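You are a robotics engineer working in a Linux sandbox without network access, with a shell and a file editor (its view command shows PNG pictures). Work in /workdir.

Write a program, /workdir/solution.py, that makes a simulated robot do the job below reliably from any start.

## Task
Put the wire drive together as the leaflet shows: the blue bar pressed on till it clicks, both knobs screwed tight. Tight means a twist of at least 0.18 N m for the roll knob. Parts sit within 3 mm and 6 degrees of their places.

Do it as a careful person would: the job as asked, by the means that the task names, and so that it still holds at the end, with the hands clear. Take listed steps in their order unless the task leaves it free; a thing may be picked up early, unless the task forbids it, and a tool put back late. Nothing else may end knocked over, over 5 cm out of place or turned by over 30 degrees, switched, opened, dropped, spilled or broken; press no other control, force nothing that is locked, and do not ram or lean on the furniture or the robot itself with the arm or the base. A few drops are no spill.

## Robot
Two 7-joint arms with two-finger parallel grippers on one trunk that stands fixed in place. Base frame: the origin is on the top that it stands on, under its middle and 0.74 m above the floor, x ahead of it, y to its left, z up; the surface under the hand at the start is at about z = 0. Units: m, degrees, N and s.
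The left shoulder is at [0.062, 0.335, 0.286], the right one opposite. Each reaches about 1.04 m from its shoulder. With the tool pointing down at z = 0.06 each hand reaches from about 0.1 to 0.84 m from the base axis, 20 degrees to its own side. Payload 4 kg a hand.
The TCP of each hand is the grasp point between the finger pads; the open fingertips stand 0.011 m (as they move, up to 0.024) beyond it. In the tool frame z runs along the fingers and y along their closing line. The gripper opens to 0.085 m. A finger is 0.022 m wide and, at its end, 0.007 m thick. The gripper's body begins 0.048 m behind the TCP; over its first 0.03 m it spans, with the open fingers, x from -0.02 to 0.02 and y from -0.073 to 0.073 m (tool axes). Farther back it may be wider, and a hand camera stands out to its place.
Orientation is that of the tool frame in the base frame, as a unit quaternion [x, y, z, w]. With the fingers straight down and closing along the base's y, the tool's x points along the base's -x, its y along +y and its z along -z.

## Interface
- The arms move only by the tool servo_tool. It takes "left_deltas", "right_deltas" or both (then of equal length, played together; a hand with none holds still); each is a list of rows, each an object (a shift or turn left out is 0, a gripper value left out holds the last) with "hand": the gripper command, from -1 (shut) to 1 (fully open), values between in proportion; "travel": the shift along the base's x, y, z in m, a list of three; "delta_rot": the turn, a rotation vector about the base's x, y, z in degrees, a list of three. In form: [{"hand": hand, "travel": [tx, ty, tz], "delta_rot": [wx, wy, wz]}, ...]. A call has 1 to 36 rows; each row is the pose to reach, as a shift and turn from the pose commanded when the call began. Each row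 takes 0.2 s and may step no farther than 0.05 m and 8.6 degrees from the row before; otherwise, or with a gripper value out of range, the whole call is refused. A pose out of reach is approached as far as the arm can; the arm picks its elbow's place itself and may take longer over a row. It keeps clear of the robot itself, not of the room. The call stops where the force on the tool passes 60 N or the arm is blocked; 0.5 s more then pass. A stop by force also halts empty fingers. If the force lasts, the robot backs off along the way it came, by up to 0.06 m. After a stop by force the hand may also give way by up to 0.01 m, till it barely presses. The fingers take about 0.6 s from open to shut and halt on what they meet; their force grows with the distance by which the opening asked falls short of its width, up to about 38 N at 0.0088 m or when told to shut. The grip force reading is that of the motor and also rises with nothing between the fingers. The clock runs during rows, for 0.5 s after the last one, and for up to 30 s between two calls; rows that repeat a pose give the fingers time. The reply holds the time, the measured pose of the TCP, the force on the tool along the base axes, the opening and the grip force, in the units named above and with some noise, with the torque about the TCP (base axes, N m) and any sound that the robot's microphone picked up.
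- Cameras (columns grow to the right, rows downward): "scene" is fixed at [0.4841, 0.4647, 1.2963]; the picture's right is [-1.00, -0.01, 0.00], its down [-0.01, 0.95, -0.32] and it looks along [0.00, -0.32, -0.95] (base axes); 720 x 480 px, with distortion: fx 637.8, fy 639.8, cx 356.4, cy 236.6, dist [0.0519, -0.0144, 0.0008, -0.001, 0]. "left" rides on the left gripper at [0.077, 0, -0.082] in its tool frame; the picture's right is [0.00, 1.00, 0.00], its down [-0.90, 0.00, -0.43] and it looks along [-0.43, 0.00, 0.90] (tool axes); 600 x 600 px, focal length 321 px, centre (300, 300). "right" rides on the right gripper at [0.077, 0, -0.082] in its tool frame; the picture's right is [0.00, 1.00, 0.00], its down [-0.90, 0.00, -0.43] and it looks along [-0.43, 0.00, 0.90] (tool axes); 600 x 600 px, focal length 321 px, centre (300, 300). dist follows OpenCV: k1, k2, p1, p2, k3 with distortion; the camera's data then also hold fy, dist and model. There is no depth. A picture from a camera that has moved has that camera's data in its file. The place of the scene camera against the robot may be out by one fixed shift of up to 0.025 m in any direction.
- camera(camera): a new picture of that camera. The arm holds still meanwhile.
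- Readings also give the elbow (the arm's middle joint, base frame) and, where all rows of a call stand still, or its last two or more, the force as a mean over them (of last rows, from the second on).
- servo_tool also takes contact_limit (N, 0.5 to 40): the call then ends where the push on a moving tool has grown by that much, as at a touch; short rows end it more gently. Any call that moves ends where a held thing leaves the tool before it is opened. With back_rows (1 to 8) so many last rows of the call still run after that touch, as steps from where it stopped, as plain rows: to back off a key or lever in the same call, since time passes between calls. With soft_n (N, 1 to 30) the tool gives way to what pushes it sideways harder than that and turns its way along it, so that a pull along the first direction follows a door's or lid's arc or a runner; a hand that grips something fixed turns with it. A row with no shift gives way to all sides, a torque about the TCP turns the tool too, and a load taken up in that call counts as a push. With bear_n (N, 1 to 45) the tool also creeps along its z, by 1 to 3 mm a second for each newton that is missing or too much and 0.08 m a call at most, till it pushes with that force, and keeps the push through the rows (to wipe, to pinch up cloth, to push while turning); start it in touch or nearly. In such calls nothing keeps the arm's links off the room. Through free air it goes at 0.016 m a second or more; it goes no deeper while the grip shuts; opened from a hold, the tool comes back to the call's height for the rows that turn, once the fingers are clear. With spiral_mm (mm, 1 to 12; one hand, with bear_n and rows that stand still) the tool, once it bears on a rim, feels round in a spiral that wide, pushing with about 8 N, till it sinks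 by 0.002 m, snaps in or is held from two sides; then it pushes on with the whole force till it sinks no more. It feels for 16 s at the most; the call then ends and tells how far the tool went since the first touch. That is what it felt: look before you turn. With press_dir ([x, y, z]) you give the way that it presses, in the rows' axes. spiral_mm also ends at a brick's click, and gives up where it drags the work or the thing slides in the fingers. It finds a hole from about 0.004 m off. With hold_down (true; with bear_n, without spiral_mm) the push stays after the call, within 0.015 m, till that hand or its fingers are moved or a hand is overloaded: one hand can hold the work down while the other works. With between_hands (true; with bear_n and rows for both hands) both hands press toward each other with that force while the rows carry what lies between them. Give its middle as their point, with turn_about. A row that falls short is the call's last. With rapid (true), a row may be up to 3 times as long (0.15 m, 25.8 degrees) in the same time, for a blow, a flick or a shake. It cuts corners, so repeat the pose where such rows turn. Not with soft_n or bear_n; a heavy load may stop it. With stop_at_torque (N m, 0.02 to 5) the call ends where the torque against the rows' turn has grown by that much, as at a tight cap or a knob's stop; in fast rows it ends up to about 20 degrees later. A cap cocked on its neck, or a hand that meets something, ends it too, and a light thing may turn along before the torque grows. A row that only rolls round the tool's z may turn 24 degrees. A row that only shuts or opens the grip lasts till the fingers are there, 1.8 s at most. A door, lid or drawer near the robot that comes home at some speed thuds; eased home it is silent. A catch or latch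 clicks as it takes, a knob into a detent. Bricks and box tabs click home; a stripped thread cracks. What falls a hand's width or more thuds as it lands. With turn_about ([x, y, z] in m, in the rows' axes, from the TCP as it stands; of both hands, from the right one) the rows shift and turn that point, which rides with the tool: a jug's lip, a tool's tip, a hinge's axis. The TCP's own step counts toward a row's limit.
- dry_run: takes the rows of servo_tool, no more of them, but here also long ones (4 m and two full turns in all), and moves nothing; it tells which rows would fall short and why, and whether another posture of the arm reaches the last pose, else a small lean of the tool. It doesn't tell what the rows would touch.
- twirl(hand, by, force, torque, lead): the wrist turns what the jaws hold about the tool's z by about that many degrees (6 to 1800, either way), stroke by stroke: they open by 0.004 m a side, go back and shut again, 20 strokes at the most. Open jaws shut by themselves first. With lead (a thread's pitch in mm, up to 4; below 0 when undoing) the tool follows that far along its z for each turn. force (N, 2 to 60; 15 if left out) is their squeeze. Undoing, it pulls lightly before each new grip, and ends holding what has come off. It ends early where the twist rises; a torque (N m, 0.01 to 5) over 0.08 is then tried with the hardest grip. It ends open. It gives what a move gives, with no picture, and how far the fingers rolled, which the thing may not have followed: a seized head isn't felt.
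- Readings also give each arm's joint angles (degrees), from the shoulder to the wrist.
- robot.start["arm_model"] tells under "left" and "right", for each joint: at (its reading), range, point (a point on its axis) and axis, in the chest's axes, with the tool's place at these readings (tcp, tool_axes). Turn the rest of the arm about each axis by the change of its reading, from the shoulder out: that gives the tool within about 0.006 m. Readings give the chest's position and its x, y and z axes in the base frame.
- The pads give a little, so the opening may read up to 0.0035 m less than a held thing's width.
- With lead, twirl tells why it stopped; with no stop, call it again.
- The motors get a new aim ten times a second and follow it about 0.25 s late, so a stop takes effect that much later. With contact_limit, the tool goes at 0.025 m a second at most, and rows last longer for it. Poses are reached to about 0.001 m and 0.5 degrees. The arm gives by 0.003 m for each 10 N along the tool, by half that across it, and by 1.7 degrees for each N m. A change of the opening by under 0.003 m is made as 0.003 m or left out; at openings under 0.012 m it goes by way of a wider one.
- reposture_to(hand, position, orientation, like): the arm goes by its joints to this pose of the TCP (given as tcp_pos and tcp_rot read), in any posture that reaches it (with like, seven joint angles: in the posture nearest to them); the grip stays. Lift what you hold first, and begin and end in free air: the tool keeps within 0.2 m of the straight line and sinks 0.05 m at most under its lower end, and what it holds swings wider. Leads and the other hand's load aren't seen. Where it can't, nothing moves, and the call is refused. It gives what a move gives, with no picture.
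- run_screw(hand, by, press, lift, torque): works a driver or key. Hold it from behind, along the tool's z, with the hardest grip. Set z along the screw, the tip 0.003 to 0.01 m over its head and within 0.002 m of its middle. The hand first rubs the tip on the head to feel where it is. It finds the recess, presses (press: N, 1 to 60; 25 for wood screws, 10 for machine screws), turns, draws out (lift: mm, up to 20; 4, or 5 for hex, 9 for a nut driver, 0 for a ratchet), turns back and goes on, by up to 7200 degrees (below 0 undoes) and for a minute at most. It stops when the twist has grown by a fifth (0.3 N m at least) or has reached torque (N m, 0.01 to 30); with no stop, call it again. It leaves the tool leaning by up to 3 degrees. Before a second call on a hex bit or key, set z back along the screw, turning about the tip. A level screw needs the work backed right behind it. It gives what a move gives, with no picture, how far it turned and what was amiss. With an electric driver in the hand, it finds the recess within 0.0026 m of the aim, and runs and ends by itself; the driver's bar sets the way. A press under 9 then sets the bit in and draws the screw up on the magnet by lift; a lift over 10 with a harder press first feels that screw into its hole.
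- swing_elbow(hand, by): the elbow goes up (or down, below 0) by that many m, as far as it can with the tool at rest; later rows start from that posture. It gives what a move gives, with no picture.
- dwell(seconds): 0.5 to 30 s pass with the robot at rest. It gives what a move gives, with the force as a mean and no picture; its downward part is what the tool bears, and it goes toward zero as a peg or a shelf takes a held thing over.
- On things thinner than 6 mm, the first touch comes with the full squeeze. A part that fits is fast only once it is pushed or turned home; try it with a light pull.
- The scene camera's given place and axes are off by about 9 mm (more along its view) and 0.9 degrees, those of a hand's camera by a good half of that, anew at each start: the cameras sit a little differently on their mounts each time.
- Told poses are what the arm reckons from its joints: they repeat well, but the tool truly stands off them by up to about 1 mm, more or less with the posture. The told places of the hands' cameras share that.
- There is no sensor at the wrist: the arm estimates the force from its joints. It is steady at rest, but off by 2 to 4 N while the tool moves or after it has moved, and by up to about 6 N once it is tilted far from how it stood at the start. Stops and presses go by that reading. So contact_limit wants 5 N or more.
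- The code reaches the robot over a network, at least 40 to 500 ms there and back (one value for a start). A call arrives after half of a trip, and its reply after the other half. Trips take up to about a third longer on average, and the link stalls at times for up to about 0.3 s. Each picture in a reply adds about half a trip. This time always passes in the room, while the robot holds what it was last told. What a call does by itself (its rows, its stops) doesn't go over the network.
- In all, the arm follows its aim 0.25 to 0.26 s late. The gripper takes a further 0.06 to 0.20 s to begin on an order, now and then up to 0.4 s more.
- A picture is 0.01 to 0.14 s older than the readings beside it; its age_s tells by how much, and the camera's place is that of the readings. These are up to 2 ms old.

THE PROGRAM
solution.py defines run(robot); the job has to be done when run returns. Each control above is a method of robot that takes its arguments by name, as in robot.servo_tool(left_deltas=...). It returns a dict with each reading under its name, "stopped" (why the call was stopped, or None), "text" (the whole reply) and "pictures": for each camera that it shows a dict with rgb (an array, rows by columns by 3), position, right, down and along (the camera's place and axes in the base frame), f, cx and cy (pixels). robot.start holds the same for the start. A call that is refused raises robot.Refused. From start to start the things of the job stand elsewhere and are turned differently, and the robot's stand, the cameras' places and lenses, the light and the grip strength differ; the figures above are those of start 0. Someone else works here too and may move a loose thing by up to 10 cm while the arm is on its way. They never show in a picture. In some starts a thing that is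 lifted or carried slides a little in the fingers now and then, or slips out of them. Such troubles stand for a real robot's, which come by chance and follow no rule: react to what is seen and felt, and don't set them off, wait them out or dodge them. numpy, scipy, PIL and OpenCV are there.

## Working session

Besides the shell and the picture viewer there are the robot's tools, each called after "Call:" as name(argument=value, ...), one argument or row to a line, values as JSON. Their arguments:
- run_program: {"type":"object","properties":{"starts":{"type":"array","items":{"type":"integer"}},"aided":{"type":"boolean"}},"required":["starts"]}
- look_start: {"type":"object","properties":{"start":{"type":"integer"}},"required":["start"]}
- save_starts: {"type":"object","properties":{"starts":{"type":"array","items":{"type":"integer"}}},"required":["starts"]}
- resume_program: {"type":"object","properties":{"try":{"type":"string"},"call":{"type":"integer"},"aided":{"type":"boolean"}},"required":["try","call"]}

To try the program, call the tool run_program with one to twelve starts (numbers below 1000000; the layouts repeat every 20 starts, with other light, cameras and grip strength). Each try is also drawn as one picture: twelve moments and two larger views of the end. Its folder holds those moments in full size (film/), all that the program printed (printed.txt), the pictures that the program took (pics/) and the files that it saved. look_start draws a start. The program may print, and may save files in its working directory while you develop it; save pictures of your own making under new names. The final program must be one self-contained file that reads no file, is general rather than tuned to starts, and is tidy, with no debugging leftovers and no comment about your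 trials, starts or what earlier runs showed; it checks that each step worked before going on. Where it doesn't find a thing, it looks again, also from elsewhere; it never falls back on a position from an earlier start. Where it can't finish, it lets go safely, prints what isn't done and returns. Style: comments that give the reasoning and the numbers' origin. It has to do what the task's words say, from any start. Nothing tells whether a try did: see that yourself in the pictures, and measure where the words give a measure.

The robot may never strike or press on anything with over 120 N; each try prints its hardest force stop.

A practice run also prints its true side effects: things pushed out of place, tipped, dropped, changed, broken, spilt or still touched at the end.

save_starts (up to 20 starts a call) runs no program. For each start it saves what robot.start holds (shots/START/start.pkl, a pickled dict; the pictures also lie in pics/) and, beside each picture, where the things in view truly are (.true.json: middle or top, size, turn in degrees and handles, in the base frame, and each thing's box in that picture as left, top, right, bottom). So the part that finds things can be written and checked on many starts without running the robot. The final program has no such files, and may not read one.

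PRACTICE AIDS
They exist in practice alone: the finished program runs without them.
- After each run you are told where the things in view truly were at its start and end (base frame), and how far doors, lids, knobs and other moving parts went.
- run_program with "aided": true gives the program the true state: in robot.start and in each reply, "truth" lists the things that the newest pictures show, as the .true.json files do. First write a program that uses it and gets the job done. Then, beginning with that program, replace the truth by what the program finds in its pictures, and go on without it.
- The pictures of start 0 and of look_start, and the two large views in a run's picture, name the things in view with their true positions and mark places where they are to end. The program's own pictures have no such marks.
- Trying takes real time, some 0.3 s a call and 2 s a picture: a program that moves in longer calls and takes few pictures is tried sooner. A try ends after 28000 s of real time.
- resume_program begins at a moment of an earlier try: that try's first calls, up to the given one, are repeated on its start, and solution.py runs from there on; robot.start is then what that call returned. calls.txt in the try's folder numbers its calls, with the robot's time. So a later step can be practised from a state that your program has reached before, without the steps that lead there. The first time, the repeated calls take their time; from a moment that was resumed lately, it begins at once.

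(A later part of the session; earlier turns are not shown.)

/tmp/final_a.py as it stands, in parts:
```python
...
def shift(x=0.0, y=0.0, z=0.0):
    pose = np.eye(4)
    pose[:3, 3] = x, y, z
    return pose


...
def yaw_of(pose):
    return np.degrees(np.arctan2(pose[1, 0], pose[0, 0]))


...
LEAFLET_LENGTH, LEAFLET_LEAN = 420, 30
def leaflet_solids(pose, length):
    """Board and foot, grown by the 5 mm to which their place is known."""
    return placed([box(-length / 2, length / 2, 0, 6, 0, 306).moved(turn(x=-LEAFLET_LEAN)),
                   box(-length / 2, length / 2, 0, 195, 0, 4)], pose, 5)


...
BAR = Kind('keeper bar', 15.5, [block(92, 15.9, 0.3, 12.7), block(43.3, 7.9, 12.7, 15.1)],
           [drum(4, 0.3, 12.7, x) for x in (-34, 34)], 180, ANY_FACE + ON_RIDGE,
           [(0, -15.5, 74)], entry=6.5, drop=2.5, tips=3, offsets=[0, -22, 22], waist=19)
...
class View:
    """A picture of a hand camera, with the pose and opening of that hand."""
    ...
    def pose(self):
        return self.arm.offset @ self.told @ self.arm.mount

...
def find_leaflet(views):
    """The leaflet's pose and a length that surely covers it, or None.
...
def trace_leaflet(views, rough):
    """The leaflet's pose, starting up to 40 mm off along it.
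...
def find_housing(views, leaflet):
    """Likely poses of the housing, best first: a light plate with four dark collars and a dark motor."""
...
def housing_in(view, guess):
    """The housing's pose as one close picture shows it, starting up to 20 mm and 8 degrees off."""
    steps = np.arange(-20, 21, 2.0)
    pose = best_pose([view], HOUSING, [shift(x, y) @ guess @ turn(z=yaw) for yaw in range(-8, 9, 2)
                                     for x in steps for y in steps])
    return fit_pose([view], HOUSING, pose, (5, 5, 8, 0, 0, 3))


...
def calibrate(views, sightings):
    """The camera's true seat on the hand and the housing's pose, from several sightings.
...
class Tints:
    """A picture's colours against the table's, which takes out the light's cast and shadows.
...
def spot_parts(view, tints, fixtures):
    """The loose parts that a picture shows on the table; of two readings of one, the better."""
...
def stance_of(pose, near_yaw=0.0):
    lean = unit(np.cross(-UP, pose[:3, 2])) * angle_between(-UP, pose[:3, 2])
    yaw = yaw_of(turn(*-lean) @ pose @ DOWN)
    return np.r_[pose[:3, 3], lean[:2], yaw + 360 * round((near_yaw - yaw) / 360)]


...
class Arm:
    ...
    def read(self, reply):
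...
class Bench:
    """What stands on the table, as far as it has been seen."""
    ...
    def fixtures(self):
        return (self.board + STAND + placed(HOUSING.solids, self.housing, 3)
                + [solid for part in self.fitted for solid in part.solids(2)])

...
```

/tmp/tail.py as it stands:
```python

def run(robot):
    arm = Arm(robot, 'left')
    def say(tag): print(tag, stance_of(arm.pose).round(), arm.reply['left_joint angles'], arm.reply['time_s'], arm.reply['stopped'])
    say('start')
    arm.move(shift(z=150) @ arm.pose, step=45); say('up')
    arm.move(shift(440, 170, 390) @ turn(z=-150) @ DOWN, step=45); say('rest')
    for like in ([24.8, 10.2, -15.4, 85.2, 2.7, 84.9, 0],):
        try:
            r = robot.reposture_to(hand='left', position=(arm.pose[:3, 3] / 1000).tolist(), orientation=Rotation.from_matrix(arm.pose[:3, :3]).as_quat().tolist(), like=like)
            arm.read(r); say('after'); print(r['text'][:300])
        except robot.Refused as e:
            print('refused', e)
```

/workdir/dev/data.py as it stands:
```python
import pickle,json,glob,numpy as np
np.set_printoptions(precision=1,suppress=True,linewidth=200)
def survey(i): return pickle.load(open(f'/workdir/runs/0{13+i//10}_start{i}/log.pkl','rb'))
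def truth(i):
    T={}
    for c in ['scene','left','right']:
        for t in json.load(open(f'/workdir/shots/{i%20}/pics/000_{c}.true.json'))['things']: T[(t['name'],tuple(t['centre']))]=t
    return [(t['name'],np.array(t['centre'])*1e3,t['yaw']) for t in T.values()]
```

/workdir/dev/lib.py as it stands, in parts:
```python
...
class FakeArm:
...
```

View /workdir/pics/sheet.png

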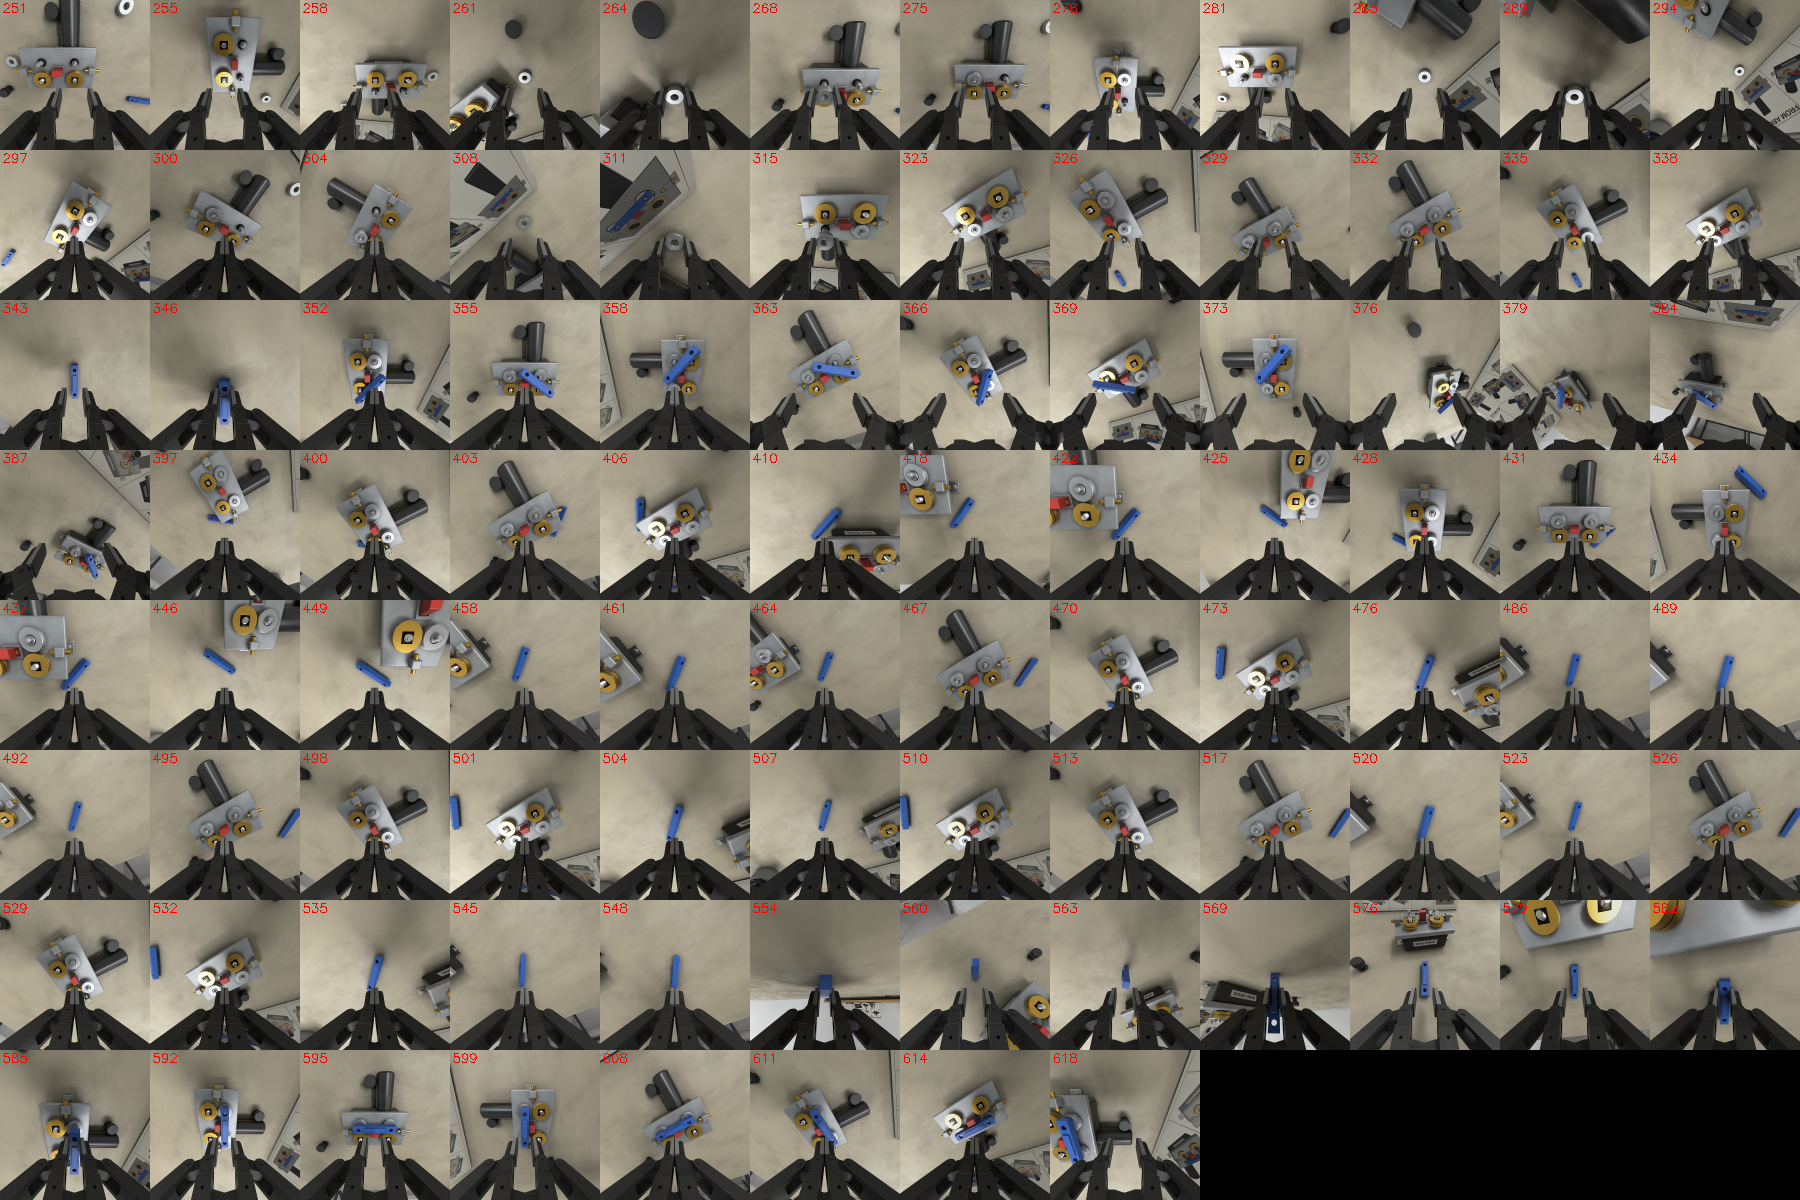

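```bash
cd /workdir && python3 - <<'E'
import cv2,numpy as np
T=[]
for n in (410,418,422,437,446,449,458,461,476,486,489,504,507,520,535,545,548,554):
    im=cv2.imread(f'runs/034_start703/pics/{n}_left.png')
    b=im.astype(int); m=(b[...,0]-b[...,2]>50)
    ys,xs=np.nonzero(m); cx,cy=int(np.clip(xs.mean(),90,510)),int(np.clip(ys.mean(),90,510))
    c=cv2.resize(im[cy-90:cy+90,cx-90:cx+90],(270,270),interpolation=cv2.INTER_CUBIC); cv2.putText(c,str(n),(2,14),0,.5,(0,0,255),1); T.append(c)
cv2.imwrite('pics/sheet.png',np.vstack([np.hstack(T[i:i+6]) for i in range(0,18,6)]))
E
cat dev/tail.py; cat dev/rv.py
```

```text
# ============================================================================ DEV ONLY
import pickle, functools, time, traceback, zlib
np.set_printoptions(precision=1, suppress=True, linewidth=220)
TRACE, TAPE, DEPTH = [], [], [0]
DEV = dict(DEVFLAGS)


def show(x):
    if isinstance(x, np.ndarray) and x.shape == (4, 4):
        if x[2, 2] < -0.3:
            return f'T{stance_of(x)}'
        return f'P{np.r_[x[:3, 3], turn_of(x)]}'
    if isinstance(x, Part): return f'<{x.kind.name} {show(x.pose)} d{x.trust:.1f}>'
    if isinstance(x, Kind): return x.name
    if isinstance(x, Grasp): return f'G({show(x.tool)} w{x.width:.0f}+{x.gap:.0f} {"stage" if x.home is None else "direct"})'
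    if isinstance(x, Load): return f'L({x.pose[:3, 3].round(2).tolist()} {turn_of(x.pose @ DOWN)} w{x.width:.1f} s{x.support:.2f})'
    if isinstance(x, (list, tuple)):
        return '[' + ', '.join(show(y) for y in x) + ']' if len(x) < 10 else f'[{len(x)}]'
    if isinstance(x, float): return f'{x:.2f}'
    if isinstance(x, (View, Arm, Bench, Job)): return ''
    return str(x)


def note(*a):
    TRACE.append(f'{len(TAPE):3d} ' + '  ' * DEPTH[0] + ' '.join(map(str, a)))


def traced(owner, name, after=None, quiet=False):
    f = getattr(owner, name) if owner else globals()[name]
    @functools.wraps(f)
    def g(*a, **k):
        if not quiet: note(name, *[show(x) for x in a if not (isinstance(x, list) and x and isinstance(x[0], tuple))], k or '')
        DEPTH[0] += 1; t0 = time.process_time()
        try:
            r = f(*a, **k)
        except Exception as e:
            if not getattr(e, 'noted', 0): note('!!', type(e).__name__, e); e.noted = 1
            raise
        finally:
            DEPTH[0] -= 1
        dt = time.process_time() - t0
        extra = after(a[0]) if after else ''
        if r is not None or extra: note(' ' + (name if quiet else '') + '->', show(r), extra, f'({dt:.0f}s cpu)' if dt > 3 else '')
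        return r
    setattr(owner, name, g) if owner else globals().__setitem__(name, g)


def arm_state(a):
    r = a.reply
    return f"t{r['time_s']:.0f} {show(a.pose)} q7 {r[a.side + '_joint angles'][6]:.0f} w{a.opening:.1f} F{r[a.side + '_wrist_force']} Tz{r[a.side + '_torque'][2]} " + ' '.join(
        l[:110] for l in r['text'].split('\n') if not l.startswith(('left', 'right', 'chest', 'time_s')))


for n in 'install search_housing find approach look_at set_down insert press screw recover sweep'.split():
    if hasattr(Job, n): traced(Job, n)
for n in 'take measure_load'.split(): traced(Job, n, lambda j: show(j.load))
for n in 'height_over tighten'.split(): traced(Job, n, lambda j: '.', quiet=True)
for n in 'follow bear twirl reposture'.split(): traced(Arm, n, arm_state, quiet=True)
traced(Arm, 'grip', lambda a: f'{a.opening:.1f}', quiet=True)
traced(Planner, 'grasp', lambda p: '.', quiet=True); traced(None, 'perched_part', lambda v: '.', quiet=True)
traced(Bench, 'update', quiet=True)
for n in 'find_leaflet trace_leaflet find_housing housing_in calibrate'.split(): traced(None, n, quiet=True)
_fit = fit_pose
def fit_pose(*a, **k):
    r = _fit(*a, **k)
    import sys
    if sys._getframe(1).f_code.co_name in ('take', 'measure_load', 'height_over'):
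        d = inv(a[2]) @ r[0]
        note('fit', show(r[0]), 'moved', (r[0] - a[2])[:3, 3].round(2).tolist(), turn_of(d), f's{r[1]:.2f}')
    return r


class Recorder:
    def __init__(s, robot): s.robot, s.start, s.Refused = robot, robot.start, robot.Refused
    def __getattr__(s, name):
        def call(**k):
            r = getattr(s.robot, name)(**k)
            TAPE.append((name, k, {**r, 'pictures': {c: {**p, 'rgb': None} for c, p in r.get('pictures', {}).items()}}))
            if name == 'dry_run' and 'every row' not in r['text']: note('dry', r['text'][:200])
            if name == 'camera': note('pic')
            return r
        return call


if DEV.get('noscrew'):
    Job.run_down = lambda s, seat: (s.arm.twirl(by=240, force=15, torque=0.25, lead=PITCH), s.rise(50), True)[2]
    _h = Job.height_over
    Job.height_over = lambda s, k, seat: (lambda h: 0.0 if k is KNOB and h is not None else h)(_h(s, k, seat))
if DEV.get('drop'):
    # test harness: lose the load somewhere on the way, once for each part of these kinds
    _follow, _dropped, _rng = Arm.follow, set(), np.random.default_rng(DEV.get('seed', 0) + int(time.time()))
    def follow(s, stances, step, **o):
        job = JOB[0]
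        if job.load and step == 30 and sum(map(job.wanted, KINDS)) not in _dropped and job.load.kind.name[0] in DEV['drop'] and stances[-1][2] > 100:
            _dropped.add(sum(map(job.wanted, KINDS))); poses = between(stances, step)
            lo, hi = DEV.get('where', (0.15, 0.7)); far = np.array([norm(p[:2, 3] - stances[0][:2]) for p in poses]); k = int(np.argmax(far >= far[-1] * _rng.uniform(lo, hi))) + 1
            rows = s.rows(poses[:k][:32] + [poses[min(k, len(poses) - 1)]])
            rows[s.side + '_deltas'][-2]['hand'] = rows[s.side + '_deltas'][-1]['hand'] = 0.2
            s.read(s.robot.servo_tool(**rows)); s.grip(0); note('DROPPED', show(s.pose))
            return False
        return _follow(s, stances, step, **o)
    Arm.follow = follow
if DEV.get('litter'):
    # test harness: drop one chosen part over the housing until it stays there, picture it, and stop
    _follow2, _rng2, _n = Arm.follow, np.random.default_rng(int(time.time() * 1000)), [0]
    _step = int(_rng2.choice(DEV['litter']))
    def follow2(s, stances, step, **o):
        job = JOB[0]
        if job.load and step == 30 and sum(map(job.wanted, KINDS)) <= 8 - _step and stances[-1][2] > 100 and norm(stances[-1][:2] - job.bench.housing[:2, 3]) < 70 and sum(map(job.wanted, KINDS)) not in _n:
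            _n.append(sum(map(job.wanted, KINDS)))
            poses = between(stances, step); far = np.array([norm(p[:2, 3] - stances[-1][:2]) for p in poses]); k = int(np.argmax(far <= _rng2.uniform(*DEV.get('far', (8, 60))))) + 1
            if k > 30: _follow2(s, [s.stance()] + [stance_of(p, s.stance()[5]) for p in poses[:k - 20]], 29); poses = poses[k - 20:]; k = 20
            rows = s.rows(poses[:k] + [poses[min(k, len(poses) - 1)]])
            rows[s.side + '_deltas'][-2]['hand'] = rows[s.side + '_deltas'][-1]['hand'] = 2 * (job.load.width + 9) / 85 - 1
            s.read(s.robot.servo_tool(**rows)); s.grip(0); note('DROPPED', show(s.pose))
            if DEV.get('collect'):
                kind = job.load.kind; job.load = None; job.rise(50); s.grip(85); note('COLLECT', kind.name, sum(map(job.wanted, KINDS)))
                for v in job.circle(apply(job.bench.housing, 60 * UP), (110,) * 4): job.bench.update(v)
                if len(job.known(kind)) < job.wanted(kind): raise Unfinished('collected')
                raise Setback('landed on the table')
            return False
        return _follow2(s, stances, step, **o)
    Arm.follow = follow2
if DEV.get('sweeps'):
    # test harness: the first look at each part finds no grasp, so that it is swept
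    _approach, _sweeps, _swept = Job.approach, Planner.sweeps, set()
    def approach(s, part, holds):
        part, grasp = _approach(s, part, holds); n = sum(map(s.wanted, KINDS))
        if n not in _swept: _swept.add(n); return part, None
        return part, grasp
    Job.approach = approach
    def sweeps(s, part):
        for x in _sweeps(s, part):
            if x.is_on_top == (len(_swept) % 2 == int(JOB[0].bench.housing[0, 3]) % 2): note('SWEEP', show(x.tool), x.way, x.is_on_top); yield x
    Planner.sweeps = sweeps
JOB = []
_do = Job.do
Job.do = lambda s: (JOB.append(s), _do(s))[1]
_run = run
def run(robot):
    t0 = time.time()
    try:
        _run(Recorder(robot))
    except Exception:
        note(traceback.format_exc()); print(traceback.format_exc()[-600:])
    finally:
        if 'REPLAY' not in globals():
            open('trace.txt', 'w').write('\n'.join(TRACE) + '\n')
            pickle.dump(({**robot.start, 'pictures': {}}, TAPE, TRACE, *([(JOB[0].arm.mount, JOB[0].bench.housing, JOB[0].bench.leaflet, JOB[0].arm.offset)] if JOB and JOB[0].bench else [])), open('log.pkl', 'wb'))
        print(f'{len(TAPE)} calls, {time.time() - t0:.0f} s;', list(dict.fromkeys(l.split('!! ')[1].replace('Setback ', '') for l in TRACE if '!! ' in l)))
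exec(open('/workdir/dev/lib.py').read())
import os,re,json
np.set_printoptions(precision=1,suppress=True,linewidth=200)
class Run:
    def __init__(s,d):
        d=d if os.path.isdir(d) else glob.glob(f'/workdir/runs/{d}')[0]; s.dir=d
        L=pickle.load(open(d+'/log.pkl','rb')); s.start,s.tape,s.trace=L[:3]
        fs=sorted((f for f in glob.glob(d+'/pics/*.png') if not os.path.basename(f).startswith('000')),key=lambda f:int(os.path.basename(f).split('_')[0]))
        s.files={i+1:f for (i,t),f in zip([(i,t) for i,t in enumerate(s.tape) if t[0]=='camera'],fs)}
        s.arms={'left':FakeArm(),'right':FakeArm()}
        idx=[int(l[:4]) for l in s.trace if 'housing_in->' in l]; s.close=idx; s.side=s.tape[idx[0]-1][1]['camera']
        if len(L)>3:
            s.arms[s.side].mount,s.housing,s.leaflet=L[3][:3]
            if len(L[3])>3: s.arms[s.side].offset=L[3][3]
        else:
            f=d+'/cal.pkl'
            if not os.path.exists(f):
                g=[np.array(re.findall(r'-?\d+\.?\d*',l.split('P[')[1].split(']')[0]),float) for l in s.trace if 'housing_in->' in l]
                m,H,_=calibrate([s.view(i) for i in idx],[nudge(x) for x in g])
                l=[l for l in s.trace if 'trace_leaflet->' in l][0]
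                pickle.dump((m,H,nudge(np.array(re.findall(r'-?\d+\.?\d*',l.split('P[')[1].split(']')[0]),float))),open(f,'wb'))
            s.arms[s.side].mount,s.housing,s.leaflet=pickle.load(open(f,'rb'))
        if len(L)<4 or len(L[3])<4:
            o=s.arms[s.side].offset=told_offset([s.view(n) for n in sorted(s.files) if s.tape[n-1][1]['camera']==s.side and n<=max(idx)][-6:]); s.housing=o@s.housing; s.leaflet=o@s.leaflet
    def view(s,n):
        name,k,r=s.tape[n-1]; h=k['camera']; a=s.arms[h]; a.side=h; pic=r['pictures'][h]
        r=next(t[2] for t in s.tape[n-1::-1] if h+'_tcp_pos' in t[2])
        a.pose=shift(*np.array(r[h+'_tcp_pos'])*1e3); a.pose[:3,:3]=Rotation.from_quat(r[h+'_tcp_rot']).as_matrix(); a.opening=r[h+'_grip_width']*1e3
        v=View({**pic,'rgb':cv2.imread(s.files[n])[:,:,::-1]},a); v.n=n; return v
    def bench(s): return Bench(s.housing,s.leaflet,LEAFLET_LENGTH)
def crop(v,pt,half=40,sc=4,things=(),others=()):
    return overlay(v,things,sc,(np.array(pt,float),2*half*sc),others)
```

View /workdir/pics/sheet.png

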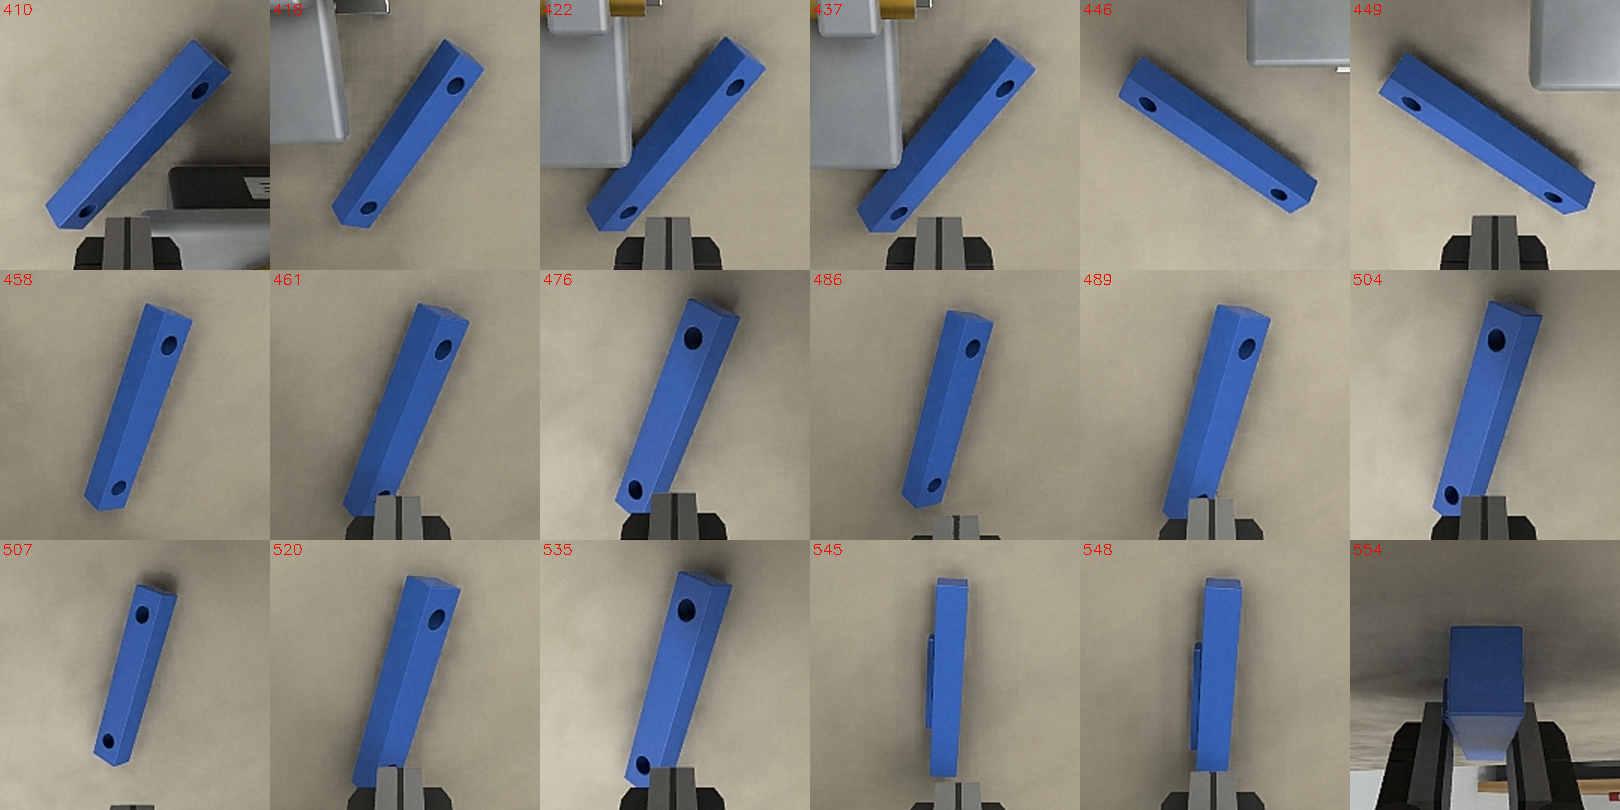

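```bash
cd /workdir && cat dev/lib.py; cat > dev/rf.py <<'E'
exec(open('/workdir/dev/lib.py').read())
import os,json
np.set_printoptions(precision=1,suppress=True,linewidth=200)
CAM=shift(77,0,-82); CAM[:3,:3]=Rotation.from_matrix(np.array([[0,1,0],[-.9026,0,-.4305],[-.4305,0,.9026]]).T).as_matrix()
class RunF:
    """a run of the final build: pictures only"""
    def __init__(s,d,side='left'):
        s.dir=d; s.side=side; s.arm=FakeArm(); s.arm.side=side
        s.ns=sorted(int(os.path.basename(f).split('_')[0]) for f in glob.glob(d+f'/pics/*_{side}.png'))[1:]
        f=d+'/calf.pkl'
        if not os.path.exists(f):
            sv=[s.view(n) for n in s.ns[:3]]; lf,L=find_leaflet(sv)
            g=find_housing(sv,leaflet_solids(lf,L))[0]; vs=[s.view(n) for n in s.ns[3:9]]
            m,H,sup=calibrate(vs,[housing_in(v,g)[0] for v in vs]); print(sup); s.arm.mount=m
            pickle.dump((m,H,trace_leaflet(sv+vs,lf)),open(f,'wb'))
        s.arm.mount,s.housing,s.leaflet=pickle.load(open(f,'rb'))
    def view(s,n,opening=85):
        b=f'{s.dir}/pics/{n:03d}_{s.side}'; p=json.load(open(b+'.json'))
        T=shift(*np.array(p['position'])*1e3); T[:3,:3]=Rotation.from_matrix(np.array([p['right'],p['down'],p['along']]).T).as_matrix()
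        s.arm.pose=T@inv(CAM); s.arm.opening=opening
        v=View({**p,'rgb':cv2.imread(b+'.png')[:,:,::-1]},s.arm); v.n=n; return v
    def bench(s): return Bench(s.housing,s.leaflet,LEAFLET_LENGTH)
E
cat > dev/t_ridge.py <<'E'
exec(open('/workdir/dev/rf.py').read())
r=RunF('/workdir/runs/034_start703'); print(r.housing[:3,3],yaw_of(r.housing))
T=[]
for n in (410,418,422,425,437,446,449,458,461,464,476,486,489,492,504,507,520,523,535,545,548):
    v=r.view(n,0); fix=r.bench().fixtures(); P=[p for p in spot_parts(v,Tints(v,fix),fix) if p.kind is BAR]
    print(n,stance_of(v.tool),[(p.pose[:3,3].round(1),p.pose[2,:3].round(2).tolist(),round(yaw_of(p.pose)),round(p.trust,2)) for p in P])
E
python3 dev/t_ridge.py
```

```text
import sys,glob,pickle,time; sys.path.insert(0,'/workdir/dev')
exec(compile(''.join(open(f).read() for f in sorted(glob.glob('/workdir/src/[a-z]_*.py'))),'/workdir/built.py','exec'))
from data import *; from mont import mont
class FakeArm:
    def __init__(s): s.mount=np.eye(4); s.offset=np.eye(4)
def views_of(L,arms=None,hand='left'):
    arms=arms if arms is not None else {}; V=[]
    for c in L:
        h=c.get('hand',hand); a=arms.setdefault(h,FakeArm()); st=c['state']; a.side=h
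        a.pose=shift(*np.array(st[h+'_tcp_pos'])*1e3); a.pose[:3,:3]=Rotation.from_quat(st[h+'_tcp_rot']).as_matrix(); a.opening=st[h+'_grip_width']*1e3
        v=View(c,a); v.tag=c.get('tag'); V.append(v)
    return V
def overlay(v,things,sc=2,crop=None,others=()):
    im=cv2.resize(v.rgb[:,:,::-1].astype(np.uint8),None,fx=sc,fy=sc,interpolation=cv2.INTER_CUBIC)
    for shape,pose,*col in things:
        _,px,_=v.expected_edges(shape,inv(v.pose)@pose,list(others))
        for u in (px+.5)*sc-.5: cv2.circle(im,tuple((u*16).astype(int).tolist()),int(6*sc),col[0] if col else (0,255,0),-1,cv2.LINE_AA,4)
    if crop is not None:
        u=v.project(crop[0][None])[0]*sc; im=cv2.getRectSubPix(im,(crop[1],crop[1]),tuple(map(float,u)))
    return imTraceback (most recent call last):
  File "/workdir/dev/t_ridge.py", line 2, in <module>
    r=RunF('/workdir/runs/034_start703'); print(r.housing[:3,3],yaw_of(r.housing))
  File "<string>", line 12, in __init__
TypeError: cannot unpack non-iterable NoneType object
```

```bash
cd /workdir && python3 - <<'E'
s=open('dev/rf.py').read()
s=s.replace("sv=[s.view(n) for n in s.ns[:3]]; lf,L=find_leaflet(sv)","o=RunF.__new__(RunF); o.dir=d; o.side='right' if side=='left' else 'left'; o.arm=FakeArm(); on=sorted(int(os.path.basename(f).split('_')[0]) for f in glob.glob(d+f'/pics/*_{o.side}.png'))[1:]\n            sv=[s.view(n) for n in s.ns[:len(on)]]; lf,L=find_leaflet(sv+[o.view(n) for n in on])")
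s=s.replace("s.ns[3:9]","s.ns[len(on):len(on)+6]")
open('dev/rf.py','w').write(s)
E
python3 dev/t_ridge.py
```

```text
[np.float64(0.9891304347826086), np.float64(0.9875776397515528), np.float64(1.0), np.float64(0.9940476190476191), np.float64(0.9880952380952381), np.float64(1.0)]
[528.8   0.9   0. ] 0.05726526600752664
410 [447.4  58.5  98.6   0.    0.  -90. ] [(array([448.4,  58.2,   9.2]), [-0.0, -0.68, -0.74], 50, np.float64(1.24))]
418 [404.8  83.2 127.9   0.1   0.3  89.8] [(array([439.4,  63.9,   9.2]), [-0.0, 0.68, -0.74], 53, np.float64(1.47))]
422 [439.3  64.   97.5  -0.   -0.2  90.1] [(array([439.7,  63.7,   9.2]), [-0.0, 0.68, -0.74], 53, np.float64(0.83))]
425 [ 439.3   64.   156.6   -0.2   -0.3 -179.9] [(array([439.5,  63.6,   9.2]), [0.0, 0.68, -0.74], 53, np.float64(0.86))]
437 [438.9  63.6  98.2  -0.    0.   90.1] [(array([439.5,  64.1,   9.2]), [-0.0, 0.68, -0.74], 53, np.float64(0.97))]
446 [391.2  51.5 128.3  -0.5  -0.3 179.8] [(array([415. ,  61.5,   9.2]), [0.0, 0.68, -0.74], 54, np.float64(1.5))]
449 [ 414.3   60.6   96.8    0.1    0.3 -179.6] [(array([415.3,  61.5,   9.2]), [0.0, 0.68, -0.74], 54, np.float64(1.49))]
458 [401.5 109.4 127.3   0.1  -0.1  59.9] [(array([404.8,  89.2,   9.2]), [-0.0, 0.68, -0.74], 40, np.float64(1.5))]
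461 [404.6  89.3  98.    0.1  -0.1  60.3] [(array([404.8,  89.3,   9.2]), [0.0, 0.68, -0.74], 40, np.float64(0.84))]
464 [405.   89.  156.2  -0.4   0.1  60.3] [(array([404.8,  89.1,   9.2]), [-0.0, 0.68, -0.74], 40, np.float64(1.3))]
476 [ 404.7   88.9   97.8    0.1   -0.1 -120. ] [(array([404.7,  89.1,   9.2]), [-0.0, 0.68, -0.74], 40, np.float64(1.14))]
486 [361.8 113.5 127.7  -0.1  -0.1  59.9] [(array([368.2, 111. ,   9.2]), [-0.0, 0.68, -0.74], 45, np.float64(1.28))]
489 [367.7 111.6  98.    0.    0.   60. ] [(array([367.1, 112.4,   9.2]), [0.0, -0.68, -0.74], 45, np.float64(0.53))]
492 [367.5 111.  156.5   0.    0.   59.9] [(array([368.1, 110.8,   9.2]), [-0.0, 0.68, -0.74], 45, np.float64(1.3))]
504 [ 368.4  110.7   97.3    0.1    0.1 -119.5] [(array([368.3, 110.7,   9.2]), [-0.0, 0.68, -0.74], 45, np.float64(0.84))]
507 [ 368.   110.4  156.6    0.1    0.2 -120.1] [(array([368.1, 110.4,   9.2]), [-0.0, 0.68, -0.74], 45, np.float64(1.27))]
520 [367.5 111.   97.8  -0.1  -0.   60.2] [(array([367. , 112.5,   9.2]), [0.0, -0.68, -0.74], 45, np.float64(0.51))]
523 [367.6 110.4 156.5   0.4   0.1  60.2] [(array([368.2, 110.9,   9.2]), [-0.0, 0.68, -0.74], 45, np.float64(1.3))]
535 [ 367.8  110.9   98.3   -0.1    0.3 -120.1] [(array([368.4, 110.6,   9.2]), [-0.0, 0.68, -0.74], 45, np.float64(0.84))]
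545 [324.7 135.  128.2   0.1   0.3  60.1] [(array([330.9, 134.5,   8. ]), [0.0, 1.0, 0.0], 57, np.float64(0.91))]
548 [330.2 134.2  96.1  -0.3   0.   60.1] [(array([330.9, 134.4,   8. ]), [-0.0, 1.0, 0.0], 57, np.float64(0.72))]
```

```bash
cd /workdir && cat > dev/sheet2.py <<'E'
# sheet2.py out size cols RUNDIR... : pictures after the set-up, one block a run
import sys,glob,cv2,numpy as np,os
out,s,cols=sys.argv[1],int(sys.argv[2]),int(sys.argv[3]); R=[]
for d in sys.argv[4:]:
    fs=sorted(glob.glob(d+'/pics/*.png'),key=lambda f:int(os.path.basename(f).split('_')[0]))[3+16:]
    T=[]
    for f in fs:
        im=cv2.resize(cv2.imread(f)[60:480,90:510],(s,s),interpolation=cv2.INTER_AREA); cv2.putText(im,os.path.basename(f).split('_')[0],(2,11),0,.38,(0,0,255),1); T.append(im)
    t=np.zeros_like(T[0]); cv2.putText(t,d[-3:],(10,50),0,1,(255,255,255),2); T=[t]+T
    while len(T)%cols: T.append(np.zeros_like(T[0]))
    R+=[np.hstack(T[i:i+cols]) for i in range(0,len(T),cols)]
cv2.imwrite(out,np.vstack(R))
E
python3 dev/sheet2.py pics/s1.png 96 20 runs/034_start70{0,1,4,5}; python3 dev/sheet2.py pics/s2.png 96 20 runs/034_start70{6,8,9}; python3 dev/sheet2.py pics/s3.png 96 20 runs/034_start71{0,2,4,7}
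```

```text
(no output)
```

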